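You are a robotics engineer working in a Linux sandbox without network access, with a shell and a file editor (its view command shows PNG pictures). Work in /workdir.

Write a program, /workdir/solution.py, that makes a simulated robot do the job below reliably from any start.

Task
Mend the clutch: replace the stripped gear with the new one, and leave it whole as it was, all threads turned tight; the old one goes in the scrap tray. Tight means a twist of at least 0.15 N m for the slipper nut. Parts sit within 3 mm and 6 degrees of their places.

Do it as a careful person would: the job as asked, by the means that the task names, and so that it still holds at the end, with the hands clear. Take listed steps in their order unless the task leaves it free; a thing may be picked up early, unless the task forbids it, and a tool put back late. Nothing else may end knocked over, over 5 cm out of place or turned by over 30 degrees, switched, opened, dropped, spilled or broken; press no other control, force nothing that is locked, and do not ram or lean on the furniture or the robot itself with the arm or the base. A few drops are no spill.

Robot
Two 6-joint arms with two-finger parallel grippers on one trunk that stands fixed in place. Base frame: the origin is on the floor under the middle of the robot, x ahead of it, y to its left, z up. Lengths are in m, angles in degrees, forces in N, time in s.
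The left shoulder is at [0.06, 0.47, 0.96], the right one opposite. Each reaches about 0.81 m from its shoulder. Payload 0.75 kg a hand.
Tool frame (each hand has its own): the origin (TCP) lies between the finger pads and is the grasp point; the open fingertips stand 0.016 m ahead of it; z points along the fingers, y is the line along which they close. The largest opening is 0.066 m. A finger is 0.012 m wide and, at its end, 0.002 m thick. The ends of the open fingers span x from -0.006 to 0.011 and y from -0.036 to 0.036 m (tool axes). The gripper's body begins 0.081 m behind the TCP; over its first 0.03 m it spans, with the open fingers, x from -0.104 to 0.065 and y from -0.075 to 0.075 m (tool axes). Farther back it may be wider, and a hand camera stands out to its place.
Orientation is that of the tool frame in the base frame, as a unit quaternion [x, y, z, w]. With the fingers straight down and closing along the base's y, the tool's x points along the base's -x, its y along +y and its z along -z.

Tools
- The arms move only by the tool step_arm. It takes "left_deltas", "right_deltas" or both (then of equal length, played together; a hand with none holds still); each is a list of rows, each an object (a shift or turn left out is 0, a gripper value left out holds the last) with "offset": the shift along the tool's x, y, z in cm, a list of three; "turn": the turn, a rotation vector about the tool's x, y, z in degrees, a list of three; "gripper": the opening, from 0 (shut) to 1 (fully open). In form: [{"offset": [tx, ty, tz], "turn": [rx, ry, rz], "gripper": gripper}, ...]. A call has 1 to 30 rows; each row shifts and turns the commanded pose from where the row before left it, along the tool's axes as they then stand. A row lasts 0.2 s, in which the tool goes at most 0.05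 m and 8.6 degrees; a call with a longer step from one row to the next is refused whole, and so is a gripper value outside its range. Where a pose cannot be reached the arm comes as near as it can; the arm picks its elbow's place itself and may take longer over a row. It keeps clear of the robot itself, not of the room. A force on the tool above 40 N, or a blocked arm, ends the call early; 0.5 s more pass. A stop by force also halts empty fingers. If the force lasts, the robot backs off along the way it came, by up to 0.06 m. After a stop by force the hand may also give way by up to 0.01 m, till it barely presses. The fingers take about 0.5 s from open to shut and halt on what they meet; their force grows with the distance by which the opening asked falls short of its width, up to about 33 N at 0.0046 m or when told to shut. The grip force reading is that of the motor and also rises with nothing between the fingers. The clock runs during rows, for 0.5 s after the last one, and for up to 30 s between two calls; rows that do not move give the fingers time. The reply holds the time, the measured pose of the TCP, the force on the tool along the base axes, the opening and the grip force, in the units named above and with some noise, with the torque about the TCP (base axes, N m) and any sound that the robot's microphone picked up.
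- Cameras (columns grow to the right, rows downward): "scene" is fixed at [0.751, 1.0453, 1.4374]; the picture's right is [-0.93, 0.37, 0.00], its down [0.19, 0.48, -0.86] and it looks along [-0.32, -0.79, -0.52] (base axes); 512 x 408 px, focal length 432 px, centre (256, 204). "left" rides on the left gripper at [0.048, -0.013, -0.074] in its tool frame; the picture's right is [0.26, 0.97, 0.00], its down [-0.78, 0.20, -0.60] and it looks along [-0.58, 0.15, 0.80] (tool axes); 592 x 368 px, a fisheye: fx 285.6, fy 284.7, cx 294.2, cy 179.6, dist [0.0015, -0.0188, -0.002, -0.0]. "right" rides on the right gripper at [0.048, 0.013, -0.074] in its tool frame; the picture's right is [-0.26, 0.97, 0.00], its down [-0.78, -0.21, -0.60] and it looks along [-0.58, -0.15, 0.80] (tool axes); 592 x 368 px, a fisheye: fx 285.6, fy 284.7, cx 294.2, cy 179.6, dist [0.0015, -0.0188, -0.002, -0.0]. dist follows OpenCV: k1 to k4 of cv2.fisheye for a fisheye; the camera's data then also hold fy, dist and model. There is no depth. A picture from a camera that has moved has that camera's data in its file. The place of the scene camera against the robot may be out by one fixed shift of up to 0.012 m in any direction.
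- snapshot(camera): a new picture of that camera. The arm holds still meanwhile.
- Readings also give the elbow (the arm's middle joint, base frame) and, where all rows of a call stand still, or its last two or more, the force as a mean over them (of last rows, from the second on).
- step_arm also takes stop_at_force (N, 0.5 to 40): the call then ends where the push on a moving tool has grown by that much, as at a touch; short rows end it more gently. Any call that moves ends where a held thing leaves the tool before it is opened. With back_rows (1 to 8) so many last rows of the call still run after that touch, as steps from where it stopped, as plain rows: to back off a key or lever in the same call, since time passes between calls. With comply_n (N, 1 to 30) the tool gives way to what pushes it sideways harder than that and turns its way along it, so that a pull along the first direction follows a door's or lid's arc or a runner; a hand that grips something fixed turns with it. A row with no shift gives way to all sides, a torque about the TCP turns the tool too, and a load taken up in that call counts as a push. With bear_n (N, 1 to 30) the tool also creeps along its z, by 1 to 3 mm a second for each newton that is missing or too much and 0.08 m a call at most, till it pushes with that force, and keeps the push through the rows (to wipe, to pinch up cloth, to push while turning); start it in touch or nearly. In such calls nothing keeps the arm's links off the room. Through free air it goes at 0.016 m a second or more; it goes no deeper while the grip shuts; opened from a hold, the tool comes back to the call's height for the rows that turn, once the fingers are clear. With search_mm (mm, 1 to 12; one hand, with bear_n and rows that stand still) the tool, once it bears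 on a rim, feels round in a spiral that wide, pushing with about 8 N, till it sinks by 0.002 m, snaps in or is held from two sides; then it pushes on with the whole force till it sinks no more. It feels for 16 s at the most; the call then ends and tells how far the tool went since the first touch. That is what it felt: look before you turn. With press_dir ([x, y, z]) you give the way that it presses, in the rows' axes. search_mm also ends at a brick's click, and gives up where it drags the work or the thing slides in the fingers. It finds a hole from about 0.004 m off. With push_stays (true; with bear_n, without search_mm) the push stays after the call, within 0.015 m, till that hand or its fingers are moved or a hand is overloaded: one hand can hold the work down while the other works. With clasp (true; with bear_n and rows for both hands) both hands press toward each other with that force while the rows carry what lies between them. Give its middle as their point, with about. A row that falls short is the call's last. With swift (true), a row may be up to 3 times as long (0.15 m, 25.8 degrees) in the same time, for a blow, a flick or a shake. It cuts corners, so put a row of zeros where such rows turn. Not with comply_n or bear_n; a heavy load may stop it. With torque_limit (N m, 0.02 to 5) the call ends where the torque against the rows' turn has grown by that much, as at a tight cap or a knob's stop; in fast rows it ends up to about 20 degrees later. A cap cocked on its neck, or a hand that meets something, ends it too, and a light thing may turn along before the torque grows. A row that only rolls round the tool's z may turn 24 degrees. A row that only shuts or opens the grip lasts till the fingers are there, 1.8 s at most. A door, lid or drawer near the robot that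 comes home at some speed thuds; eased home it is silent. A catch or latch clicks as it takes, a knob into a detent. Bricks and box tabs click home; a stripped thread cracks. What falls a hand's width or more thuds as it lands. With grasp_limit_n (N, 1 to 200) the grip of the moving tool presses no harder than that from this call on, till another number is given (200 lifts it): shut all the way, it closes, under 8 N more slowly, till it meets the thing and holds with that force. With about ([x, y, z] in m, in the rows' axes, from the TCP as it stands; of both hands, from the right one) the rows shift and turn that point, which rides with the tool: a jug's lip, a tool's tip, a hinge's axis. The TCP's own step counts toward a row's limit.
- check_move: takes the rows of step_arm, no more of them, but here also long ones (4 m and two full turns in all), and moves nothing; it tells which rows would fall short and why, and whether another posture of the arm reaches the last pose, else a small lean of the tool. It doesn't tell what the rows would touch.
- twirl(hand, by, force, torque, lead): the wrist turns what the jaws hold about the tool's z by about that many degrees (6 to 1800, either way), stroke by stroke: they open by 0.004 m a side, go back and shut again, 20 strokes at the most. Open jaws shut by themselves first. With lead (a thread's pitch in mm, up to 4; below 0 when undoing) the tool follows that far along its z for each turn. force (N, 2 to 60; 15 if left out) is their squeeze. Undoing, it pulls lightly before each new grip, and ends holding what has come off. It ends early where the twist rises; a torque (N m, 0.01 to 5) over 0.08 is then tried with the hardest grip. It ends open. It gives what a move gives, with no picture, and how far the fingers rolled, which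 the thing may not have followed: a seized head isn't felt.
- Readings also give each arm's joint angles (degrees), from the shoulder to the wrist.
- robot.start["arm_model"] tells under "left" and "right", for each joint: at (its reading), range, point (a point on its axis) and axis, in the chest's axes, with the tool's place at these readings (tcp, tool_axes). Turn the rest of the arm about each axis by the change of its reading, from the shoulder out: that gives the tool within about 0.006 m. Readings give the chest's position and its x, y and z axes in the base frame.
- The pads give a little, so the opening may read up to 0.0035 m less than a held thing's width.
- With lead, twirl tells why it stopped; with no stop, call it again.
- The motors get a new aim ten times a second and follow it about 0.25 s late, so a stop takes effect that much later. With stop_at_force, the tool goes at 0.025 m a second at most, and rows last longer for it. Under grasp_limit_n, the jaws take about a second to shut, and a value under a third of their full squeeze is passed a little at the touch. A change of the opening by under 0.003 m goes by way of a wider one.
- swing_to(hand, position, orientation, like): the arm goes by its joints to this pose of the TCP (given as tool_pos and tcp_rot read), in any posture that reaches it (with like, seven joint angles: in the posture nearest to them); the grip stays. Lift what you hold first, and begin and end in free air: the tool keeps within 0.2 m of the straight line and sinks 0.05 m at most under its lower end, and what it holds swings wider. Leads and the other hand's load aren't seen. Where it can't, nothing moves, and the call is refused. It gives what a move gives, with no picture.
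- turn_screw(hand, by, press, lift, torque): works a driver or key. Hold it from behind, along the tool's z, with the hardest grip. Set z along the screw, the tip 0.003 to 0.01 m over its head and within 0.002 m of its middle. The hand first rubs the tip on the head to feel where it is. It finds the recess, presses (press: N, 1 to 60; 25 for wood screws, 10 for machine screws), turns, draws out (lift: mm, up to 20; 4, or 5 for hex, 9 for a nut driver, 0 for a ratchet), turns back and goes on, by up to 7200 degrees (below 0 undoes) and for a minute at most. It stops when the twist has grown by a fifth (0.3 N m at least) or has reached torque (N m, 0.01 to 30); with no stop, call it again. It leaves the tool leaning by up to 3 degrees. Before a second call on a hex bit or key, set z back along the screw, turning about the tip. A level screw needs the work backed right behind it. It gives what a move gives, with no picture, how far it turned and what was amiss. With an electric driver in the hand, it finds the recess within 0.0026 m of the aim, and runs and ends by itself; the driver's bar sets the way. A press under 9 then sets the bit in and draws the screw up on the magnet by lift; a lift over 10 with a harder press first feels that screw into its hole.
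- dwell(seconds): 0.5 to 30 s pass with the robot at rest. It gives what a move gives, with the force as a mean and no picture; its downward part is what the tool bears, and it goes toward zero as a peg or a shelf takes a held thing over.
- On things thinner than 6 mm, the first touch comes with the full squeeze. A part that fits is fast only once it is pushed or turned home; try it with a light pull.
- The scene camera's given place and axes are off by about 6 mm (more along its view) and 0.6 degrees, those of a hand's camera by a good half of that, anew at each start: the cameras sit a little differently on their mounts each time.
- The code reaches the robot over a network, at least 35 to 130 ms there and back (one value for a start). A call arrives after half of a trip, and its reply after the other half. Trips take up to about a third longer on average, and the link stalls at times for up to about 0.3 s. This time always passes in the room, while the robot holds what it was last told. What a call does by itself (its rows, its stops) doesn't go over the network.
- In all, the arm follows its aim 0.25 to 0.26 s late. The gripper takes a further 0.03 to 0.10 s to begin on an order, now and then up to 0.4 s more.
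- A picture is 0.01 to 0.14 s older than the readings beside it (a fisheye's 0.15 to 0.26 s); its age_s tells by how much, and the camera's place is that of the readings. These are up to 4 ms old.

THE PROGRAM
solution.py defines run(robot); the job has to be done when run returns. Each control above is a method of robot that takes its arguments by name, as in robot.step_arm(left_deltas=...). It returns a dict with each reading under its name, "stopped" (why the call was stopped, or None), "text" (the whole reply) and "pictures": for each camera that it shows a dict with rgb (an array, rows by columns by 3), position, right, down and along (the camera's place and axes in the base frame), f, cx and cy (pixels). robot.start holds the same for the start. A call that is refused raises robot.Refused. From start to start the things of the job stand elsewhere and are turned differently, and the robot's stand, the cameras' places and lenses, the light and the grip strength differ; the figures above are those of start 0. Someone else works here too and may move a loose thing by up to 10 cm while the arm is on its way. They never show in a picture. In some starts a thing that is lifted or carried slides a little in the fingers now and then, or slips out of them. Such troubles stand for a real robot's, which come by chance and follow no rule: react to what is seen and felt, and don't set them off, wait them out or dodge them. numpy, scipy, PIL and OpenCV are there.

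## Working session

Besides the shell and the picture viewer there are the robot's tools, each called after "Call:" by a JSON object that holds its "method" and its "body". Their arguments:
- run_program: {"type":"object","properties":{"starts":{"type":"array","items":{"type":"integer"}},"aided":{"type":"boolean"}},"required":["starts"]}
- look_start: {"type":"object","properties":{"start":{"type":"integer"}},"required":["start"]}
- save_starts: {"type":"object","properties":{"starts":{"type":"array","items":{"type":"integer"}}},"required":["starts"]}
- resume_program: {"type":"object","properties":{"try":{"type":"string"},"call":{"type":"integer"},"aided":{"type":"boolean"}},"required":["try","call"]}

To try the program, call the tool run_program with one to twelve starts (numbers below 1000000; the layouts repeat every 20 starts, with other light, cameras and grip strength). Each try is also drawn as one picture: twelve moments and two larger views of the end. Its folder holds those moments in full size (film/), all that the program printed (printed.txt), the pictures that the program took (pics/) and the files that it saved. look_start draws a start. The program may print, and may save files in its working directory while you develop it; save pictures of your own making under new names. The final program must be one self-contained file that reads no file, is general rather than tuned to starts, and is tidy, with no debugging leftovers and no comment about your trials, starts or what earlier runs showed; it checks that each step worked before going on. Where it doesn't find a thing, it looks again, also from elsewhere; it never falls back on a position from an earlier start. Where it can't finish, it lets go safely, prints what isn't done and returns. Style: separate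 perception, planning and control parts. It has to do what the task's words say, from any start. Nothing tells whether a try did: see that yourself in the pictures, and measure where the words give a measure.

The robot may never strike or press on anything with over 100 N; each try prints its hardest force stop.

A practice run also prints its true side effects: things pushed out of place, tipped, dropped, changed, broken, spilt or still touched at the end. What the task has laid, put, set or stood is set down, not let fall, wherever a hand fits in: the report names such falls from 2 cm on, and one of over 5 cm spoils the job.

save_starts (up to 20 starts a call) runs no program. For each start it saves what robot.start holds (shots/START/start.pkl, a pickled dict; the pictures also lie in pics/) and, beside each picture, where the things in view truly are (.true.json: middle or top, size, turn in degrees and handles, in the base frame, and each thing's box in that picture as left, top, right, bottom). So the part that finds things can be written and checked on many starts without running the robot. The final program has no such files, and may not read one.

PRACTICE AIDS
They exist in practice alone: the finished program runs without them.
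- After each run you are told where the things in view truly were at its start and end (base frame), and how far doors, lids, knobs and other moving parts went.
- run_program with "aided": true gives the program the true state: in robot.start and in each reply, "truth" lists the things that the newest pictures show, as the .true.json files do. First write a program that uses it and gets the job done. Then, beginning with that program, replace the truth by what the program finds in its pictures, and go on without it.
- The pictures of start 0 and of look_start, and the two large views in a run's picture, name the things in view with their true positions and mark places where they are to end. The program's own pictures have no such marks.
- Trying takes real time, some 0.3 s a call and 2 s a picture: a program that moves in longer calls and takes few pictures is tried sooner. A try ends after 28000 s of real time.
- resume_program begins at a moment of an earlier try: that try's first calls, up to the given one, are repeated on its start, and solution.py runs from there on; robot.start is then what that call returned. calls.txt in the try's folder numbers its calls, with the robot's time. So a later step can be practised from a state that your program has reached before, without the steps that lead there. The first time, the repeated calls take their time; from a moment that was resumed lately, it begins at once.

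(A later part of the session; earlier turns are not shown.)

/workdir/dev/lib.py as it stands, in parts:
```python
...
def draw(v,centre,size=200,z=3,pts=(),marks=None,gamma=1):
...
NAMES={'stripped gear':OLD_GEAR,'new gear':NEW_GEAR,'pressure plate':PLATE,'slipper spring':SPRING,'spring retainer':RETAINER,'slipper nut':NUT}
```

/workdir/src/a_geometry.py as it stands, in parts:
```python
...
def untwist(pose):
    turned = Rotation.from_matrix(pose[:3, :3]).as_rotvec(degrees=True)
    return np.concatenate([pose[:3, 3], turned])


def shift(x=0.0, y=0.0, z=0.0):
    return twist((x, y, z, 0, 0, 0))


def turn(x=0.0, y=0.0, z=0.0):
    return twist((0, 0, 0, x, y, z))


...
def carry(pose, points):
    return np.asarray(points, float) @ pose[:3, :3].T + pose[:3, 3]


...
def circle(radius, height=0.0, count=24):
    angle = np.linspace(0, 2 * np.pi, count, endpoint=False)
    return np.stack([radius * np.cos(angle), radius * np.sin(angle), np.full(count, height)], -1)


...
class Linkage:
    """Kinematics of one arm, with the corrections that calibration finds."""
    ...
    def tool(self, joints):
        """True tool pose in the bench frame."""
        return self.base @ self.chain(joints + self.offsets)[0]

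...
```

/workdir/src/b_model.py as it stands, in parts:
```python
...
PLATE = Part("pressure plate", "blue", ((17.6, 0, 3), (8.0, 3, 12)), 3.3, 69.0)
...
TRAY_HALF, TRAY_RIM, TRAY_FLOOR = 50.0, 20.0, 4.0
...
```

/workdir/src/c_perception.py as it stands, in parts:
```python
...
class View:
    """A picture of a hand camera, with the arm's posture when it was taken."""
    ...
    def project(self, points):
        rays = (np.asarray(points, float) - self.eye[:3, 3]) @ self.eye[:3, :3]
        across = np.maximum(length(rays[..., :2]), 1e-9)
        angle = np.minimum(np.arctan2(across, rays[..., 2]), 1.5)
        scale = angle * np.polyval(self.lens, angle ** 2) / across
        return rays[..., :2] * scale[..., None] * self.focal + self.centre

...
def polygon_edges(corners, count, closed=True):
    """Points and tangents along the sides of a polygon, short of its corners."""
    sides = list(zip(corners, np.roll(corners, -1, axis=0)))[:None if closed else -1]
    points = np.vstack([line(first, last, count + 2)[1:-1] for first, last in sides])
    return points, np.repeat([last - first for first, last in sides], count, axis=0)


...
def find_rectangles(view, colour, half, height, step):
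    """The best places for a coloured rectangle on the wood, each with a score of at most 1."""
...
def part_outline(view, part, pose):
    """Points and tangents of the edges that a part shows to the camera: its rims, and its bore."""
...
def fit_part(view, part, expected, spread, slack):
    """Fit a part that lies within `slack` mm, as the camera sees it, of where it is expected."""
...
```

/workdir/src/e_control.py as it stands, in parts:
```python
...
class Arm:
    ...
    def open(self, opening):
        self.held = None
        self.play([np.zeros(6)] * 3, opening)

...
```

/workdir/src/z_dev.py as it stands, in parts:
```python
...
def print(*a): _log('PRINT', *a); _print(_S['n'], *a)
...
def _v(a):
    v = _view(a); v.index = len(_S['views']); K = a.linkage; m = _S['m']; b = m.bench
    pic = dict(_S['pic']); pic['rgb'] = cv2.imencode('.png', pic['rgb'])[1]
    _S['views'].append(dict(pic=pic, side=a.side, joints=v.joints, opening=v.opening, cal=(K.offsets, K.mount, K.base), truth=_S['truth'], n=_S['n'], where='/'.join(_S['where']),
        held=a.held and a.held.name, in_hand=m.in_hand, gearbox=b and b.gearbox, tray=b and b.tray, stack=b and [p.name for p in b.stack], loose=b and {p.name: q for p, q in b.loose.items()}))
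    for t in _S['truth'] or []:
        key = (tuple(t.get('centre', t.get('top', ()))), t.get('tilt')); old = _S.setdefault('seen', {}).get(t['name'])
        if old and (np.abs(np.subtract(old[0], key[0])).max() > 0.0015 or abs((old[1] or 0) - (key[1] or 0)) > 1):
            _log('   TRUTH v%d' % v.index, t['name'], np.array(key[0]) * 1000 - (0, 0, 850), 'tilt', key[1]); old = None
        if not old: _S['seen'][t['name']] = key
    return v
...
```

```bash
cd /workdir && ls runs dev && ls runs/013* && cat runs/013*/trace.txt | cut -c1-170 | grep -v "roll " | head -330
```

```text
dev:
ba0.py
ba1.py
base0.py
cal.pkl
ex0.py
geo0.py
lib.py
mont.py
t_cal.py
t_fing.py
t_part.py
t_plan.py

runs:
002_start0
003_start0
004_start0
004_start19
005_start19
006_start0
007_start0
008_start0
009_start0
010_start0
011_start0
012_start1
012_start10
012_start14
012_start2
012_start3
012_start9
013_start14
calls.txt
film
film.png
log.pkl
pics
printed.txt
solution.py
trace.txt
   0    0.0  > survey 
   3    4.7      TRUTH v0 scrap tray [379. 116.  10.] tilt 0
   3    4.7   > calibrate  left [377.13 258.66  15.06] (stripped gear,pressure plate,spring,spring retainer)
   5    7.8       TRUTH v1 scrap tray [379. 116.   4.] tilt None
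   5    7.8       TRUTH v1 scrap tray [379. 116.  10.] tilt 0
   7   11.2       TRUTH v2 scrap tray [379. 116.   4.] tilt None
   7   11.2       TRUTH v2 scrap tray [379. 116.  10.] tilt 0
   9   14.5       TRUTH v3 scrap tray [379. 116.   4.] tilt None
   9   14.5       TRUTH v3 scrap tray [379. 116.  10.] tilt 0
  11   19.2       TRUTH v4 scrap tray [379. 116.   4.] tilt None
  11   19.2       TRUTH v4 scrap tray [379. 116.  10.] tilt 0
  13   23.0       TRUTH v5 scrap tray [379. 116.   4.] tilt None
  13   23.0       TRUTH v5 scrap tray [379. 116.  10.] tilt 0
  15   26.5       TRUTH v6 scrap tray [379. 116.   4.] tilt None
  15   26.5       TRUTH v6 scrap tray [379. 116.  10.] tilt 0
  17   29.5       TRUTH v7 scrap tray [379. 116.   4.] tilt None
  17   29.5       TRUTH v7 scrap tray [379. 116.  10.] tilt 0
  17   29.5    cal [-0.02 -0.85  0.75  1.73  0.27  0.04] [ 0.19 -1.96 10.94  0.44  0.08 -0.12] [363.4  255.65   1.58  -0.17  -0.63  -0.55] [2.57 2.76 1.75 1.23 2.38 2.14]
  17   29.5   take_stock  v1 -> None [0] tray None white[487. 192.  -0.]
  17   29.5   take_stock  v3 -> None [0] tray None white[488. 192.  -0.]
  17   29.5   take_stock  v4 -> None [0] tray None white[488. 191.  -0.]
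  17   29.5   take_stock  v5 -> None [0] tray None white[488. 191.  -0.]
  17   29.5   take_stock  v6 -> None [0] tray None white[488. 191.  -0.]
  17   29.5   take_stock  v7 -> None [0] tray None white[488. 191.  -0.]
  17   29.5   > search   [363.4  255.65   0.  ] the scrap tray or the new gear
  19   37.6       TRUTH v8 scrap tray [379. 116.   4.] tilt None
  19   37.6       TRUTH v8 scrap tray [379. 116.  10.] tilt 0
  19   37.6    take_stock  v8 -> None [0] tray None white[488. 191.  -0.]
  21   40.8       TRUTH v9 scrap tray [379. 116.   4.] tilt None
  21   40.8       TRUTH v9 scrap tray [379. 116.  10.] tilt 0
  21   40.8    take_stock  v9 -> None [0] tray None white[488. 191.  -0.]
  23   44.0       TRUTH v10 scrap tray [379. 116.   4.] tilt None
  23   44.0       TRUTH v10 scrap tray [379. 116.  10.] tilt 0
  23   44.0    take_stock  v10 -> None [0] tray [371.24 109.42   0.  ] white[488. 191.  -0.]
  23   44.0  > unscrew 
  26   48.7      TRUTH v11 scrap tray [379. 116.   4.] tilt None
  26   48.7      TRUTH v11 scrap tray [379. 116.  10.] tilt 0
  26   48.7   track_gearbox  v11 -> True [0] [363.37 255.78  -0.09   0.    -0.04  -0.49] [363.3  255.78 112.91]
  30   53.5      TRUTH v12 scrap tray [379. 116.   4.] tilt None
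  30   53.5      TRUTH v12 scrap tray [379. 116.  10.] tilt 0
  30   53.5   track_gearbox  v12 -> True [0] [363.29 255.77   0.53   0.09  -0.06  -0.61] [363.18 255.6  113.53]
  30   53.5   height_on_shaft  v12 slipper nut -> 0.54 [0] 
  37   60.9   settle left [363.17 255.59 121.57] -> None [7] [-0.15  0.4   0.13  0.1   0.03  0.07]
  43   72.1      TRUTH v13 scrap tray [379. 116.   4.] tilt None
  43   72.1      TRUTH v13 scrap tray [379. 116.  10.] tilt 0
  43   72.1   track_gearbox  v13 -> True [0] [363.38 256.07   0.67   0.11  -0.04  -0.67] [363.3  255.86 113.67]
  43   72.1   height_on_shaft  v13 slipper nut -> 0.96 [0] 
  46   75.0   settle left [363.29 255.84 122.13] -> None [3] [ 0.32  0.16 -0.24 -0.07 -0.12 -0.04]
  52   86.3      TRUTH v14 slipper nut [368. 260. 110.] tilt 0
  52   86.3      TRUTH v14 scrap tray [379. 116.   4.] tilt None
  52   86.3      TRUTH v14 scrap tray [379. 116.  10.] tilt 0
  52   86.3   track_gearbox  v14 -> True [0] [363.09 255.95   0.75   0.06  -0.    -0.72] [363.08 255.84 113.75]
  52   86.3   height_on_shaft  v14 slipper nut -> 1.75 [0] 
  58   91.7   settle left [363.08 255.83 123.  ] -> None [6] [ 0.23 -0.14  0.32 -0.1   0.05  0.1 ]
  64  103.4      TRUTH v15 scrap tray [379. 116.   4.] tilt None
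  64  103.4      TRUTH v15 scrap tray [379. 116.  10.] tilt 0
  64  103.4   track_gearbox  v15 -> True [0] [362.9  256.01   0.72   0.06  -0.01  -0.66] [362.89 255.89 113.72]
  64  103.4   height_on_shaft  v15 slipper nut -> 2.66 [0] 
  66  105.4   settle left [362.89 255.88 123.88] -> None [2] [ 0.35  0.19  0.51  0.12 -0.08  0.  ]
  72  117.1      TRUTH v16 scrap tray [379. 116.   4.] tilt None
  72  117.1      TRUTH v16 scrap tray [379. 116.  10.] tilt 0
  72  117.1   track_gearbox  v16 -> True [0] [362.96 256.     0.57   0.06  -0.02  -0.67] [362.92 255.87 113.57]
  72  117.1   height_on_shaft  v16 slipper nut -> 3.46 [0] 
  83  126.9   settle left [362.92 255.86 124.53] -> None [11] [ 0.42  0.4   0.76 -0.01 -0.03  0.22]
  89  138.5      TRUTH v17 slipper nut [368. 260. 112.] tilt 0
  89  138.5      TRUTH v17 scrap tray [379. 116.   4.] tilt None
  89  138.5      TRUTH v17 scrap tray [379. 116.  10.] tilt 0
  89  138.5   track_gearbox  v17 -> True [0] [363.1  255.93   0.63   0.06  -0.    -0.63] [363.1  255.82 113.63]
  89  138.5   height_on_shaft  v17 slipper nut -> 4.29 [0] 
  98  146.8   settle left [363.1  255.81 125.42] -> None [9] [0.14 0.56 0.77 0.06 0.01 0.04]
 104  158.3      TRUTH v18 scrap tray [379. 116.   4.] tilt None
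 104  158.3      TRUTH v18 scrap tray [379. 116.  10.] tilt 0
 104  158.3   track_gearbox  v18 -> True [0] [363.07 255.99   0.79   0.06  -0.03  -0.71] [363.02 255.87 113.79]
 104  158.3   height_on_shaft  v18 slipper nut -> 5.02 [0] 
 119  171.5   settle left [363.01 255.85 126.31] -> None [15] [ 0.54  0.51  0.69 -0.01  0.01  0.11]
 125  183.0      TRUTH v19 slipper nut [368. 260. 114.] tilt 0
 125  183.0      TRUTH v19 scrap tray [379. 116.   4.] tilt None
 125  183.0      TRUTH v19 scrap tray [379. 116.  10.] tilt 0
 125  183.0   track_gearbox  v19 -> True [0] [363.25 255.95   0.69   0.05  -0.06  -0.7 ] [363.13 255.84 113.69]
 125  183.0   height_on_shaft  v19 slipper nut -> 6.25 [0] 
 138  194.4   settle left [363.12 255.83 126.99] -> None [13] [ 0.33  0.13  0.89 -0.01 -0.04  0.05]
 144  206.0      TRUTH v20 scrap tray [379. 116.   4.] tilt None
 144  206.0      TRUTH v20 scrap tray [379. 116.  10.] tilt 0
 144  206.0   track_gearbox  v20 -> True [0] [362.9  255.99   0.59   0.06  -0.04  -0.74] [362.83 255.87 113.59]
 144  206.0   height_on_shaft  v20 slipper nut -> 6.09 [0] 
 144  206.0  > bring  slipper nut on the bench
 144  206.0   > take_from_shaft  slipper nut
 148  214.3       TRUTH v21 scrap tray [379. 116.   4.] tilt None
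 148  214.3       TRUTH v21 scrap tray [379. 116.  10.] tilt 0
 148  214.3    track_gearbox  v21 -> True [0] [362.97 255.63   0.18  -0.    -0.03  -0.59] [362.9  255.64 113.18]
 148  214.3    height_on_shaft  v21 slipper nut -> 5.53 [0] 
 159  224.8     settle left [365.86 255.09 127.48] -> None [10] [-0.3   0.04  0.82  0.01  0.07  0.11]
 160  226.9    seize  slipper nut [362.91 255.64 108.98] [365.86 255.09 127.48] -> None [11] [ 1.37  0.   18.96  0.14 -0.33  0.  ] o=24.8
 162  229.6   > set_down  slipper nut on the bench left/0
 165  233.5       TRUTH v22 slipper nut [368. 369. 142.] tilt 0
 165  233.5       TRUTH v22 scrap tray [379. 116.   4.] tilt None
 165  233.5       TRUTH v22 scrap tray [379. 116.  10.] tilt 0
 165  233.5    take_stock  v22 -> None [0] tray [371.24 109.42   0.  ] white[488. 191.  -0.]
 170  241.2    feel_down left [366.24 364.67  18.5 ] -> 4.70 [3] [-2.35  0.42  4.73  0.07  0.44  0.07]
 173  244.7        TRUTH v23 slipper nut [367. 370.   5.] tilt 0
 173  244.7        TRUTH v23 scrap tray [379. 116.   4.] tilt None
 173  244.7        TRUTH v23 scrap tray [379. 116.  10.] tilt 0
 173  244.7    confirm  slipper nut -> None [1] [362.74 365.91  -0.01]
 173  244.7  > bring  spring retainer on the bench
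 173  244.7   > take_from_shaft  spring retainer
 178  250.6       TRUTH v24 scrap tray [379. 116.   4.] tilt None
 178  250.6       TRUTH v24 scrap tray [379. 116.  10.] tilt 0
 178  250.6    track_gearbox  v24 -> True [0] [362.74 255.78   0.28  -0.02   0.02  -0.56] [362.78 255.82 113.28]
 178  250.6    height_on_shaft  v24 spring retainer -> 3.58 [0] 
 191  263.1     settle left [365.72 255.26 113.28] -> None [12] [-0.05  0.46 -0.31  0.12  0.05  0.07]
 192  265.0    seize  spring retainer [362.77 255.81  95.28] [365.72 255.26 113.28] -> None [13] [ 2.75  0.   17.78  0.12 -0.07  0.11] o=17.0
 196  269.6   > set_down  spring retainer on the bench left/0
 199  273.6       TRUTH v25 spring retainer [417. 361. 143.] tilt 1
 199  273.6       TRUTH v25 scrap tray [379. 116.   4.] tilt None
 199  273.6       TRUTH v25 scrap tray [379. 116.  10.] tilt 0
 199  273.6    take_stock  v25 -> None [0] tray [371.24 109.42   0.  ] white[488. 191.  -0.] brass[363. 366.  -0.]
 206  283.2    feel_down left [414.77 352.98  18.  ] -> 0.15 [5] [-1.02  0.07  0.47  0.04  0.17 -0.04]
 209  286.9        TRUTH v26 spring retainer [417. 360.   4.] tilt 0
 209  286.9        TRUTH v26 scrap tray [379. 116.   4.] tilt None
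 209  286.9        TRUTH v26 scrap tray [379. 116.  10.] tilt 0
 209  286.9    confirm  spring retainer -> None [1] [412.96 355.23   0.11]
 209  286.9  > bring  spring on the bench
 209  286.9   > take_from_shaft  spring
 214  293.1       TRUTH v27 scrap tray [379. 116.   4.] tilt None
 214  293.1       TRUTH v27 scrap tray [379. 116.  10.] tilt 0
 214  293.1    track_gearbox  v27 -> True [0] [363.34 255.6    0.11  -0.06   0.    -0.6 ] [363.35 255.72 113.11]
 214  293.1    height_on_shaft  v27 spring -> 0.62 [0] 
 216  296.3     settle left [366.3  255.13 100.61] -> None [1] [ 0.11  0.06 -0.49  0.19  0.23 -0.01]
 217  298.1    seize  spring [363.35 255.68  81.11] [366.3  255.13 100.61] -> None [2] [ 2.89  0.   18.25  0.13 -0.38  0.01] o=13.9
 224  306.5   > set_down  spring on the bench left/0
 227  310.6       TRUTH v28 slipper spring [410. 401. 145.] tilt 1
 227  310.6       TRUTH v28 scrap tray [379. 116.   4.] tilt None
 227  310.6       TRUTH v28 scrap tray [379. 116.  10.] tilt 0
 227  310.6    take_stock  v28 -> None [0] tray [371.24 109.42   0.  ] white[488. 191.  -0.] brass[363. 366.  -0.] black[413. 356.   0.]
 234  320.5    feel_down left [406.34 395.01  19.5 ] -> -0.85 [5] [-1.01 -0.27 -0.72 -0.02  0.15 -0.02]
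 237  324.3        TRUTH v29 slipper spring [406. 400.   7.] tilt 0
 237  324.3        TRUTH v29 scrap tray [379. 116.   4.] tilt None
 237  324.3        TRUTH v29 scrap tray [379. 116.  10.] tilt 0
 237  324.3    confirm  spring -> None [1] [401.73 395.69  -0.01]
 237  324.3  > bring  pressure plate on the bench
 237  324.3   > take_from_shaft  pressure plate
 242  330.0       TRUTH v30 scrap tray [379. 116.   4.] tilt None
 242  330.0       TRUTH v30 scrap tray [379. 116.  10.] tilt 0
 242  330.0    track_gearbox  v30 -> True [0] [363.   255.6    0.27  -0.03   0.02  -0.56] [363.04 255.66 113.27]
 242  330.0    height_on_shaft  v30 pressure plate -> 0.82 [0] 
 246  335.6     settle left [365.97 255.09  90.52] -> None [3] [-0.01  0.4  -0.65  0.04  0.01  0.19]
 247  337.5    seize  pressure plate [363.03 255.63  69.27] [365.97 255.09  90.52] -> None [4] [ 3.03  0.   20.79  0.07 -0.    0.11] o=15.0
 256  347.2   > set_down  pressure plate on the bench left/0
 259  351.4       TRUTH v31 pressure plate [365. 428. 138.] tilt 1
 259  351.4       TRUTH v31 scrap tray [379. 116.   4.] tilt None
 259  351.4       TRUTH v31 scrap tray [379. 116.  10.] tilt 0
 259  351.4    take_stock  v31 -> None [0] tray [371.24 109.42   0.  ] white[488. 191.  -0.] brass[363. 366.  -0.] black[413. 355.   0.] red[402. 396.  -0.]
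 266  361.0    feel_down left [366.37 425.21  21.25] -> -0.12 [5] [-0.78 -0.88  0.09 -0.29 -0.21  0.15]
 269  364.7        TRUTH v32 pressure plate [366. 429.   6.] tilt 0
 269  364.7        TRUTH v32 scrap tray [379. 116.   4.] tilt None
 269  364.7        TRUTH v32 scrap tray [379. 116.  10.] tilt 0
 269  364.7     > search   [363.4  425.65   0.  ] the pressure plate
 273  369.0         TRUTH v33 scrap tray [379. 116.   4.] tilt None
 273  369.0         TRUTH v33 scrap tray [379. 116.  10.] tilt 0
 273  369.0      take_stock  v33 -> None [0] tray [371.24 109.42   0.  ] white[488. 191.  -0.] brass[363. 366.  -0.] black[413. 355.  -0.] red[401. 396.  -0.] blue[363. 4
 273  369.0    confirm  pressure plate -> None [5] [363.02 424.33   0.  ]
 273  369.0  > bring  stripped gear in the scrap tray
 273  369.0   > take_from_shaft  stripped gear
 276  373.2       TRUTH v34 scrap tray [379. 116.   4.] tilt None
 276  373.2       TRUTH v34 scrap tray [379. 116.  10.] tilt 0
 276  373.2    track_gearbox  v34 -> True [0] [363.02 255.82   0.13   0.03  -0.    -0.6 ] [363.01 255.76 113.13]
 276  373.2    height_on_shaft  v34 stripped gear -> 0.09 [0] 
 283  381.0     settle left [365.97 255.24  79.13] -> None [6] [-0.06  0.22  0.    0.16  0.04 -0.01]
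 284  382.9    seize  stripped gear [363.02 255.79  61.13] [365.97 255.24  79.13] -> None [7] [ 3.02  0.   18.21 -0.16 -0.05  0.09] o=53.0
 294  393.9   > set_down  stripped gear in the scrap tray left/0
 298  398.4       TRUTH v35 stripped gear [377. 112. 136.] tilt 1
 298  398.4       TRUTH v35 scrap tray [379. 116.   4.] tilt None
 298  398.4       TRUTH v35 scrap tray [379. 116.  10.] tilt 0
 298  398.4    take_stock  v35 -> None [0] tray [371.24 109.42   0.  ] white[488. 191.  -0.] brass[363. 366.  -0.] black[413. 355.  -0.] red[401. 396.  -0.] blue[363. 424
 304  406.5    feel_down left [373.2  107.14  22.  ] -> 0.40 [4] [ 0.3   1.13  0.44  0.26  0.15 -0.02]
 307  409.8        TRUTH v36 stripped gear [378. 116.   8.] tilt 0
 307  409.8        TRUTH v36 scrap tray [379. 116.   4.] tilt None
 307  409.8        TRUTH v36 scrap tray [379. 116.  10.] tilt 0
 307  409.8    confirm  stripped gear -> None [1] [371.7  110.67   3.99]
 307  409.8  > bring  new gear on the shaft
 307  409.8   > take_from_bench  new gear on the shaft
 312  416.5        TRUTH v37 new gear [476. 131.   4.] tilt 0
 312  416.5        TRUTH v37 scrap tray [379. 116.   4.] tilt None
 312  416.5        TRUTH v37 scrap tray [379. 116.  10.] tilt 0
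 312  416.5    confirm  new gear -> None [1] [470.17 125.43  -0.  ]
 317  423.6        TRUTH v38 scrap tray [379. 116.   4.] tilt None
 317  423.6        TRUTH v38 scrap tray [379. 116.  10.] tilt 0
 317  423.6    confirm  new gear -> None [1] [469.91 125.02   0.02]
 320  427.4    settle left [467.45 123.3   20.02] 1.00 -> None [2] [ 0.17  0.03  0.23  0.01 -0.14 -0.08]
 324  431.4    feel_down left [467.45 123.3   16.02] -> 0.06 [4] [ 0.07  0.52  0.64  0.12 -0.06 -0.07]
 337  442.8     settle left [467.45 123.3   18.07] -> None [13] [ 0.34  0.44  0.19  0.16 -0.06 -0.08]
 338  444.7    seize  new gear [469.91 125.02   0.07] [467.45 123.3   18.07] -> None [14] [ 3.37  0.   18.3   0.35  0.09 -0.03] o=52.7
 339  446.5   > put_on_shaft  new gear
 344  454.2       TRUTH v39 new gear [368. 260. 131.] tilt 0
 344  454.2       TRUTH v39 scrap tray [379. 116.   4.] tilt None
 344  454.2       TRUTH v39 scrap tray [379. 116.  10.] tilt 0
 344  454.2    track_gearbox  v39 -> True [0] [363.17 255.8   -0.18  -0.01  -0.03  -0.68] [363.11 255.82 112.82]
 344  454.2    measure_held  v39 new gear -> None [0] [ 3.58 -0.08 17.25  0.18 -0.13 -0.03]
 353  462.6    settle left [366.66 255.18 133.06] 0.30 -> None [9] [-0.37  0.11  0.72 -0.08 -0.06 -0.05]
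 377  485.9    feel_down left [366.66 255.18  78.06] -> 1.06 [24] [-0.77  0.48  1.25  0.01 -0.06  0.04]
 381  490.9       TRUTH v40 new gear [368. 260.  65.] tilt 0
 381  490.9       TRUTH v40 scrap tray [379. 116.   4.] tilt None
 381  490.9       TRUTH v40 scrap tray [379. 116.  10.] tilt 0
 381  490.9    track_gearbox  v40 -> True [0] [363.01 255.77   0.35   0.03  -0.04  -0.63] [362.92 255.71 113.35]
 381  490.9    height_on_shaft  v40 new gear -> -0.54 [0] 
 381  490.9  > bring  pressure plate on the shaft
 381  490.9   > take_from_bench  pressure plate on the shaft
 385  496.0        TRUTH v41 scrap tray [379. 116.   4.] tilt None
 385  496.0        TRUTH v41 scrap tray [379. 116.  10.] tilt 0
 385  496.0    confirm  pressure plate -> None [1] [362.67 424.89   0.04]
 390  501.4    settle left [365.64 424.44  23.29] 1.00 -> None [4] [-0.35 -1.13 -0.15 -0.19 -0.04  0.01]
 394  505.5    feel_down left [365.64 424.44  19.04] -> 1.30 [4] [-2.37 -0.61  1.43 -0.14  0.31  0.05]
 399  510.0     settle left [365.64 424.44  22.59] -> None [5] [ 0.06 -0.24  0.63 -0.2  -0.11  0.01]
 400  512.2    seize  pressure plate [362.67 424.89   1.34] [365.64 424.44  22.59] -> None [6] [ 3.35  0.   21.97 -0.18  0.16 -0.1 ] o=15.0
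 401  514.1   > put_on_shaft  pressure plate
 406  519.7       TRUTH v42 pressure plate [365. 258. 132.] tilt 0
 406  519.7       TRUTH v42 scrap tray [379. 116.   4.] tilt None
 406  519.7       TRUTH v42 scrap tray [379. 116.  10.] tilt 0
 406  519.7    track_gearbox  v42 -> True [0] [363.04 255.73   0.09   0.02   0.01  -0.66] [363.07 255.68 113.09]
 406  519.7    measure_held  v42 pressure plate -> None [0] [ 6.23  0.05 21.   -0.69  0.02 -0.11]
 415  528.8    settle left [369.22 254.71 137.09] 0.30 -> None [9] [ 0.23 -0.23  0.33 -0.03  0.05 -0.08]
 421  534.9    feel_down left [369.22 254.71  90.09] -> 38.06 [6] [ 0.78 -0.26 38.05  0.04 -0.03 -0.  ]
 424  538.1       TRUTH v43 pressure plate [366. 261. 133.] tilt 10
 424  538.1       TRUTH v43 scrap tray [379. 116.   4.] tilt None
 424  538.1       TRUTH v43 scrap tray [379. 116.  10.] tilt 0
 424  538.1    track_gearbox  v43 -> True [0] [363.16 255.62   0.26   0.03   0.02  -0.66] [363.21 255.56 113.26]
 424  538.1    measure_held  v43 pressure plate -> None [0] [ 6.97 -0.02 18.97 -1.79  0.98 -0.12]
 432  546.0    settle left [369.85 254.92 135.34] 0.30 -> None [8] [-0.38  0.07 -0.42  0.04  0.   -0.09]
 435  549.1    feel_down left [369.85 254.92  88.34] -> 45.49 [3] [-0.17  0.35 45.2   0.11  0.14  0.  ]
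 438  551.8       TRUTH v44 scrap tray [379. 116.   4.] tilt None
 438  551.8       TRUTH v44 scrap tray [379. 116.  10.] tilt 0
 438  551.8    track_gearbox  v44 -> True [0] [363.06 255.68   0.3    0.02  -0.01  -0.66] [363.04 255.64 113.3 ]
 438  551.8    measure_held  v44 pressure plate -> None [0] [ 7.3  -0.04 18.47 -2.23  1.3  -0.12]
 447  560.3    settle left [370.93 254.91 134.91] 0.30 -> None [9] [-0.33 -0.16 -0.07  0.03  0.17 -0.05]
 450  563.5    feel_down left [370.93 254.91  87.91] -> 46.39 [3] [-0.24  0.24 47.12  0.12  0.17  0.01]
 453  566.0       TRUTH v45 pressure plate [365. 260. 133.] tilt 14
 453  566.0       TRUTH v45 scrap tray [379. 116.   4.] tilt None
 453  566.0       TRUTH v45 scrap tray [379. 116.  10.] tilt 0
 453  566.0    track_gearbox  v45 -> True [0] [362.96 255.86   0.     0.03  -0.01  -0.69] [362.93 255.81 113.  ]
 453  566.0    measure_held  v45 pressure plate -> None [0] [ 7.3   0.01 18.59 -2.75 -1.02 -0.06]
 460  573.3    settle left [371.25 256.   134.43] 0.30 -> None [7] [ 0.38 -0.04 -0.56  0.11 -0.01  0.01]
 462  575.4    feel_down left [371.25 256.    87.43] -> 46.44 [2] [ 0.09 -0.65 46.27 -0.2   0.06 -0.23]
 465  578.0       TRUTH v46 scrap tray [379. 116.   4.] tilt None
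 465  578.0       TRUTH v46 scrap tray [379. 116.  10.] tilt 0
 465  578.0    track_gearbox  v46 -> True [0] [363.26 256.    -0.04   0.05  -0.    -0.59] [363.25 255.9  112.96]
 465  578.0    measure_held  v46 pressure plate -> None [0] [ 7.33  0.03 18.49 -3.25 -1.12 -0.06]
 476  588.8    settle left [370.66 256.42 134.28] 0.30 -> None [11] [ 0.41  0.12  0.12 -0.05 -0.16  0.01]
 478  591.0    feel_down left [370.66 256.42  87.28] -> 47.23 [2] [ 0.09 -0.2  47.74 -0.14  0.    0.03]
 481  593.3       TRUTH v47 pressure plate [363. 260. 132.] tilt 14
 481  593.3       TRUTH v47 scrap tray [379. 116.   4.] tilt None
 481  593.3       TRUTH v47 scrap tray [379. 116.  10.] tilt 0
 481  593.3    track_gearbox  v47 -> True [0] [363.29 255.74   0.23   0.03  -0.01  -0.69] [363.27 255.69 113.23]
 481  593.3    measure_held  v47 pressure plate -> None [0] [ 7.22  0.05 18.23 -3.66 -2.82 -0.02]
 501  611.9  PRINT Trying again, because the left hand stays 1.0 mm off its goal.
 501  611.9  > recover 
 503  614.4   > set_down  pressure plate on the bench left/0
 505  618.1       TRUTH v48 pressure plate [479. 224. 137.] tilt 14
 505  618.1       TRUTH v48 scrap tray [379. 116.   4.] tilt None
 505  618.1       TRUTH v48 scrap tray [379. 116.  10.] tilt 0
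 505  618.1    take_stock  v48 -> None [0] tray [371.24 109.42   0.  ] brass[363. 366.  -0.] black[413. 355.  -0.] red[401. 396.  -0.] tan[372. 111.   4.]
 507  622.6       TRUTH v49 pressure plate [364. 429. 140.] tilt 13
 507  622.6       TRUTH v49 scrap tray [379. 116.   4.] tilt None
 507  622.6       TRUTH v49 scrap tray [379. 116.  10.] tilt 0
 507  622.6    take_stock  v49 -> None [0] tray [371.24 109.42   0.  ] brass[363. 366.  -0.] black[413. 356.   0.] red[401. 396.  -0.] tan[372. 111.   4.]
 512  630.2    feel_down left [366.37 425.21  21.25] -> 3.06 [3] [ 0.04 -1.5   3.06 -0.33 -0.42  0.1 ]
 515  633.6        TRUTH v50 pressure plate [365. 428.   6.] tilt 0
 515  633.6        TRUTH v50 scrap tray [379. 116.   4.] tilt None
 515  633.6        TRUTH v50 scrap tray [379. 116.  10.] tilt 0
 515  633.6     > search   [363.4  425.65   0.  ] the pressure plate
 519  638.0         TRUTH v51 scrap tray [379. 116.   4.] tilt None
 519  638.0         TRUTH v51 scrap tray [379. 116.  10.] tilt 0
 519  638.0      take_stock  v51 -> None [0] tray [371.24 109.42   0.  ] brass[362. 366.  -0.] black[412. 356.  -0.] red[401. 396.  -0.] tan[372. 111.   4.] blue[361. 425
 519  638.0    confirm  pressure plate -> None [5] [360.54 424.85  -0.  ]
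 519  638.0  > bring  pressure plate on the shaft
 519  638.0   > take_from_bench  pressure plate on the shaft
 522  642.1        TRUTH v52 scrap tray [379. 116.   4.] tilt None
 522  642.1        TRUTH v52 scrap tray [379. 116.  10.] tilt 0
 522  642.1    confirm  pressure plate -> None [1] [361.09 424.75   0.06]
 526  646.8    settle left [364.06 424.3   23.31] 1.00 -> None [3] [-0.38 -0.99  0.03 -0.23  0.02  0.1 ]
 530  651.2    feel_down left [364.06 424.3   19.06] -> 1.38 [4] [-1.39 -1.28  1.71 -0.31  0.32  0.16]
 536  656.8     settle left [364.06 424.3   22.69] -> None [6] [ 0.11 -0.47  0.81 -0.02 -0.11 -0.01]
 537  658.6    seize  pressure plate [361.09 424.75   1.44] [364.06 424.3   22.69] -> None [7] [ 3.22  0.   21.96 -0.    0.11 -0.01] o=15.0
 538  660.5   > put_on_shaft  pressure plate
 543  666.0       TRUTH v53 pressure plate [366. 258. 131.] tilt 0
 543  666.0       TRUTH v53 scrap tray [379. 116.   4.] tilt None
 543  666.0       TRUTH v53 scrap tray [379. 116.  10.] tilt 0
 543  666.0    track_gearbox  v53 -> True [0] [363.05 256.02   0.11   0.04  -0.02  -0.64] [363.   255.93 113.11]
 543  666.0    measure_held  v53 pressure plate -> None [0] [ 5.25  0.06 21.03 -0.59 -0.59 -0.02]
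 556  678.3    settle left [368.41 255.07 137.08] 0.30 -> None [13] [ 0.43 -0.11 -0.2   0.11  0.05 -0.01]
 577  699.6    feel_down left [368.41 255.07  90.08] -> 1.68 [21] [-0.2  -0.14  1.77  0.03  0.1   0.07]
 581  704.7       TRUTH v54 pressure plate [368. 260.  75.] tilt 0
 581  704.7       TRUTH v54 scrap tray [379. 116.   4.] tilt None
 581  704.7       TRUTH v54 scrap tray [379. 116.  10.] tilt 0
 581  704.7    track_gearbox  v54 -> True [0] [362.98 255.67   0.3    0.03   0.02  -0.6 ] [363.02 255.6  113.3 ]
 581  704.7    height_on_shaft  v54 pressure plate -> 3.09 [0] 
 581  704.7  PRINT Trying again, because the pressure plate is not seen on its seat.
 581  704.7  > recover 
 583  707.3  > bring  pressure plate on the shaft
 583  707.3  > bring  spring on the shaft
 583  707.3   > take_from_bench  spring on the shaft
 586  711.1        TRUTH v55 scrap tray [379. 116.   4.] tilt None
 586  711.1        TRUTH v55 scrap tray [379. 116.  10.] tilt 0
 586  711.1    confirm  spring -> None [1] [402.03 395.85  -0.01]
 590  715.7    settle left [404.96 395.21  21.49] 1.00 -> None [3] [ 0.49  0.39 -0.15  0.13  0.07 -0.08]
 594  720.2    feel_down left [404.96 395.21  15.99] -> 0.54 [4] [-1.3  -0.96  0.54 -0.32  0.34  0.24]
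 598  723.9     settle left [404.96 395.21  20.03] -> None [4] [ 0.37  0.02  0.41 -0.   -0.09 -0.09]
 599  725.7    seize  spring [402.03 395.85   0.53] [404.96 395.21  20.03] -> None [5] [ 2.27  0.   19.64  0.01 -0.17 -0.09] o=13.9
 600  727.6   > put_on_shaft  spring
 605  733.0       TRUTH v56 slipper spring [370. 259. 135.] tilt 0
 605  733.0       TRUTH v56 scrap tray [379. 116.   4.] tilt None
 605  733.0       TRUTH v56 scrap tray [379. 116.  10.] tilt 0
 605  733.0    track_gearbox  v56 -> True [0] [362.69 255.81   0.     0.04   0.06  -0.53] [362.81 255.73 113.  ]
 605  733.0    measure_held  v56 spring -> None [0] [ 1.22  0.39 19.83 -0.09 -3.43 -0.09]
 616  743.1    settle left [365.11 254.94 135.72] 0.30 -> None [11] [ 0.45  0.04  0.08  0.11 -0.15 -0.01]
 633  760.3    feel_down left [365.11 254.94 100.72] -> -0.22 [17] [ 0.32 -0.2   0.13  0.    0.1   0.14]
 637  764.7       TRUTH v57 slipper spring [367. 260.  88.] tilt 0
 637  764.7       TRUTH v57 scrap tray [379. 116.   4.] tilt None
 637  764.7       TRUTH v57 scrap tray [379. 116.  10.] tilt 0
 637  764.7    track_gearbox  v57 -> True [0] [362.79 255.57   0.37   0.01   0.02  -0.52] [362.82 255.55 113.37]
 637  764.7    height_on_shaft  v57 spring -> -0.10 [0] 
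 637  764.7  > bring  spring retainer on the shaft
 637  764.7   > take_from_bench  spring retainer on the shaft
 641  769.5        TRUTH v58 scrap tray [379. 116.   4.] tilt None
 641  769.5        TRUTH v58 scrap tray [379. 116.  10.] tilt 0
 641  769.5    confirm  spring retainer -> None [1] [412.89 355.95   0.08]
 648  776.8    settle left [415.82 356.58  20.08] 1.00 -> None [6] [ 0.24 -0.61  0.45 -0.11 -0.25 -0.05]
 652  781.0    feel_down left [415.82 356.58  16.08] -> 0.30 [4] [-0.36 -0.46  0.4  -0.06 -0.07  0.02]
 662  789.8     settle left [415.82 356.58  18.38] -> None [10] [ 0.44 -0.1   0.   -0.03 -0.03  0.05]
 663  792.1    seize  spring retainer [412.89 355.95   0.38] [415.82 356.58  18.38] -> None [11] [ 4.34  0.   18.13  0.15  0.31 -0.19] o=16.7
 664  793.8   > put_on_shaft  spring retainer
```

View /workdir/start0/pics/000_scene.png

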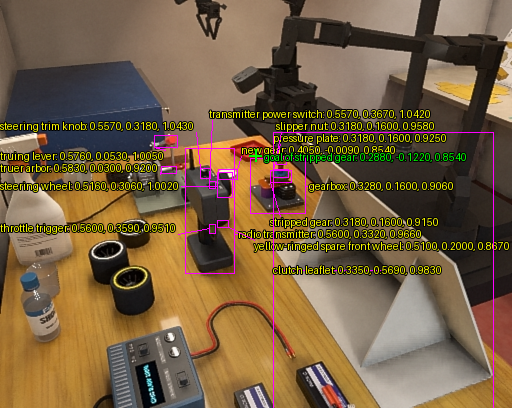

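```bash
cd /workdir && cat >> dev/lib.py <<'EOF'
BYNAME={p.name:p for p in NAMES.values()}
import copy
def newlog(run):
    d=sorted(glob.glob(f'/workdir/runs/{run}*'))[0]
    L=pickle.load(open(d+'/log.pkl','rb'))
    L['K']={s:Linkage(L['start'],s) for s in('left','right')}
    def view(i,final=False):
        r=L['views'][i];K=copy.copy(L['K'][r['side']])
        K.offsets,K.mount,K.base=L['cal'][r['side']] if final else r['cal']
        pic=dict(r['pic']);pic['rgb']=cv2.imdecode(pic['rgb'],1)
        v=View(pic,K,r['joints'],r['opening']);v.r=r;v.index=i
        v.truth={t['name']:t for t in (r['truth'] or []) if t.get('tilt') is not None}
        return v
    L['view']=view;L['dir']=d
    return L
def label(im,t):
    cv2.putText(im,t,(4,16),cv2.FONT_HERSHEY_SIMPLEX,0.5,(0,0,0),3);cv2.putText(im,t,(4,16),cv2.FONT_HERSHEY_SIMPLEX,0.5,(255,255,255),1);return im
EOF
cat dev/mont.py
sed -i "s/    for t in _S\['truth'\] or \[\]:/    for t in [t for t in _S['truth'] or [] if t.get('tilt') is not None]:/" src/z_dev.py
cat > /tmp/a.py <<'EOF'
import sys;sys.path.insert(0,'/workdir/dev')
from lib import *
L=newlog('013');ims=[]
for i in (31,42,43,45,53):
    v=L['view'](i);ih=v.r['in_hand']
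    pose=v.tool@ih
    f=fit_part(v,PLATE,pose,(2,0.3,0.5,0.5,1.5,0.1),2)
    o=part_outline(v,PLATE,f.pose)
    ims.append(label(draw(v,v.project(f.pose[:3,3]),160,3,carry(f.pose,np.vstack([o[0][0],o[1][0]]))),str(i)))
v=L['view'](54);pose=v.r['gearbox']@shift(z=69);o=part_outline(v,PLATE,pose)
ims.append(label(draw(v,v.project(pose[:3,3]),160,3,carry(pose,np.vstack([o[0][0],o[1][0]]))),'54'))
cv2.imwrite('/tmp/m.png',np.vstack([np.hstack(ims[:3]),np.hstack(ims[3:])]))
EOF
python /tmp/a.py
```

```text
import sys,cv2,numpy as np
def mont(ims,out,cols=2,scale=1.0,labels=None):
    ims=[cv2.resize(i,None,fx=scale,fy=scale,interpolation=cv2.INTER_CUBIC) if scale!=1 else i.copy() for i in ims]
    if labels:
        for i,l in zip(ims,labels): cv2.putText(i,str(l),(4,14),0,0.5,(0,255,0),1)
    h=max(i.shape[0] for i in ims);w=max(i.shape[1] for i in ims)
    ims=[cv2.copyMakeBorder(i,0,h-i.shape[0],0,w-i.shape[1],0) for i in ims]
    while len(ims)%cols: ims.append(ims[0]*0)
    cv2.imwrite(out,np.vstack([np.hstack(ims[i:i+cols]) for i in range(0,len(ims),cols)]))
if __name__=='__main__':
    mont([cv2.imread(f) for f in sys.argv[4:]],sys.argv[1],int(sys.argv[2]),float(sys.argv[3]),[f.split('/')[-1] for f in sys.argv[4:]])
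```

View /tmp/m.png

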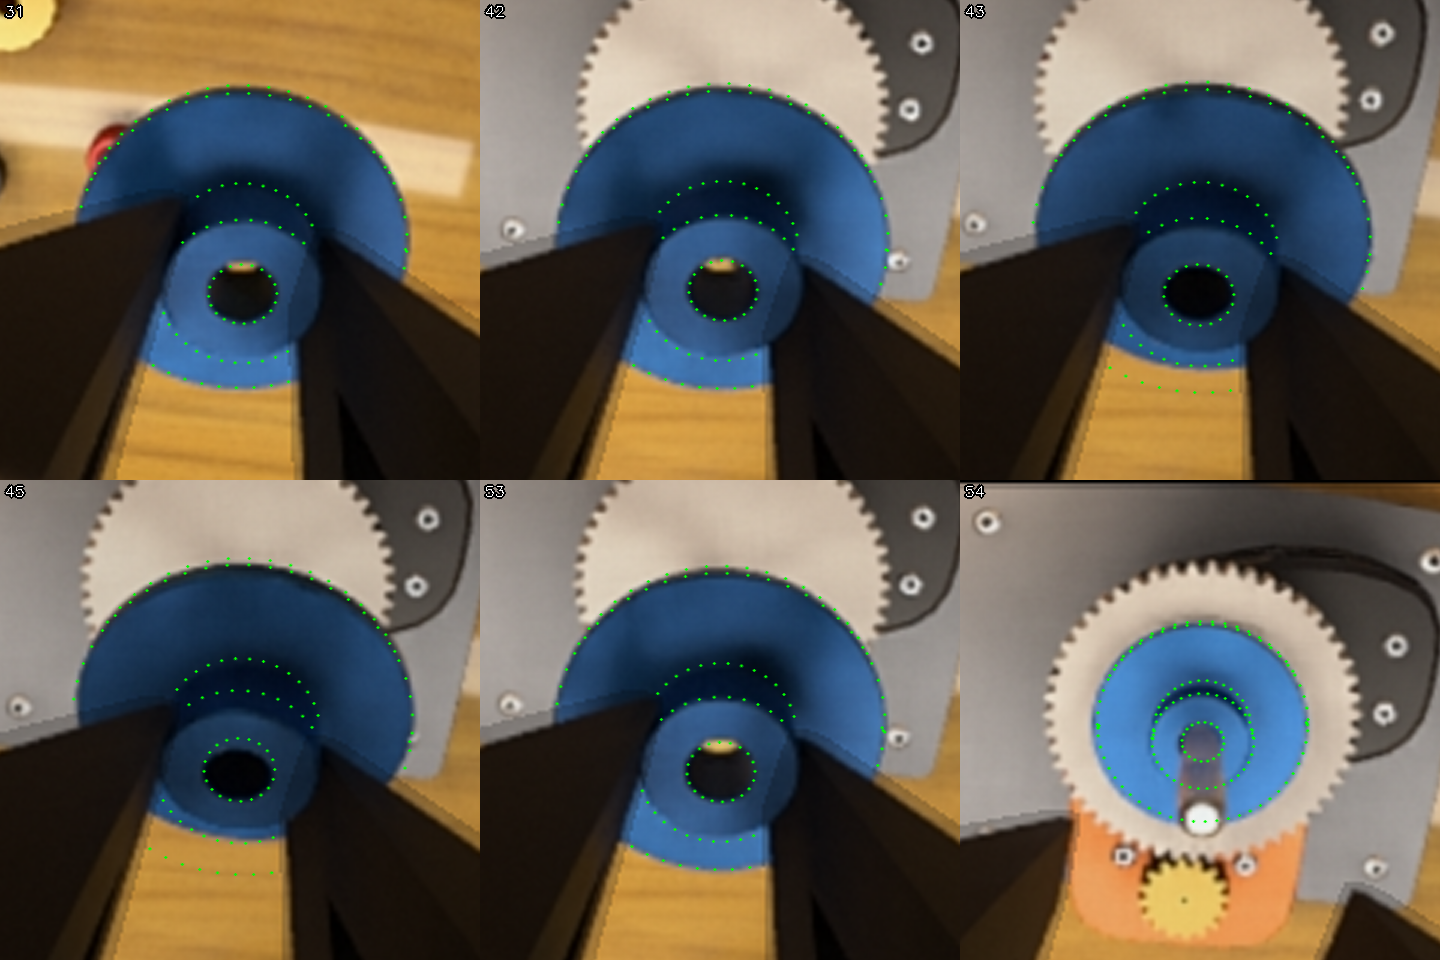

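```bash
cd /workdir && cat > /tmp/a.py <<'EOF'
import sys;sys.path.insert(0,'/workdir/dev')
from lib import *
L=newlog('013');ims=[]
tray=L['views'][-1]['tray']
for i in (1,5,8,10,35,36):
    v=L['view'](i,True)
    p,s=find_rectangles(v,'red',TRAY_HALF,10,3.0)[0]
    sq=carry(turn(z=45),circle(50*2**.5,20,4))
    pts=np.vstack([polygon_edges(sq,10)[0],polygon_edges(sq*(1,1,0),10)[0]])
    ims.append(label(draw(v,v.project(tray[:3,3]),240,2,carry(tray,pts)),'%d %.2f'%(i,s)))
    print(i,untwist(p),s)
print(v.truth['scrap tray'])
cv2.imwrite('/tmp/m.png',np.vstack([np.hstack(ims[:3]),np.hstack(ims[3:])]))
EOF
python /tmp/a.py; cat dev/t_plan.py
```

```text
1 [373.1  113.33  10.     0.     0.    72.  ] 0.48616356
5 [378.22 111.2   10.     0.     0.    72.  ] 0.37708777
8 [379.95 111.16  10.     0.     0.    78.  ] 0.4387448
10 [371.24 109.42  10.     0.     0.    78.  ] 0.75270516
35 [324.28 129.33  10.     0.     0.    66.  ] 0.25582245
36 [378.53 108.48  10.     0.     0.    66.  ] 0.52970535
{'name': 'scrap tray', 'centre': [0.379, 0.116, 0.86], 'size': [0.1, 0.1, 0.02], 'yaw': -104.0, 'tilt': 0, 'foot_top_z': [0.85, 0.87]}
import sys;sys.path.insert(0,'dev')
from lib import *
import time
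CAL=pickle.load(open('dev/cal.pkl','rb'));ims=[]
for run in list(CAL)[1:]:
    K,V=oldlog(run);K.offsets,K.mount,G=CAL[run];K.base=levelled(G)@inverse(G)@K.base
    class R: start=pickle.load(open('shots/%s/start.pkl'%run.split('start')[1],'rb'))
    m=Mechanic(R);m.bench=b=Bench(levelled(G),K,m.arms['right'].linkage);t=time.time();o=[]
    for v in V:
        v.place();m.take_stock(v);find_tray(v);o.append(v.dbg)
    print(run,np.array(o),b.tray[:2,3]-G[:2,3],{p.name:q[:2,3]-G[:2,3] for p,q in b.loose.items()},time.time()-t)
    for p in CLAMPING_PARTS[::-1]:
        h,s=b.next_leg(p,BENCH,b.holds[:1]);b.loose[p]=shift(*s);g=b.grasp(p,s,h);print('   ',p.name,s[:2]-G[:2,3],round(wrapped(heading(g[0])+180)),round(g[1]),end='')
    h,s=b.next_leg(OLD_GEAR,TRAY,b.holds[:1]);print('\n    old',s[:2]-G[:2,3],[(h.linkage.side,h.lean) for h in b.holds_at(OLD_GEAR,carry(b.tray,(0,0,4)))])
    h,s=b.next_leg(NEW_GEAR,SHAFT,b.holds_at(NEW_GEAR,b.loose[NEW_GEAR][:3,3]));print('    new',h.linkage.side,h.lean,None if s is None else s[:2]-G[:2,3],time.time()-t)
    ims.append(np.uint8(np.dstack([np.clip(-b.room*3,0,255),np.clip(b.room*2,0,255),(b.votes>0)*120])))
mont(ims,'/tmp/m.png',3,1.5)
```

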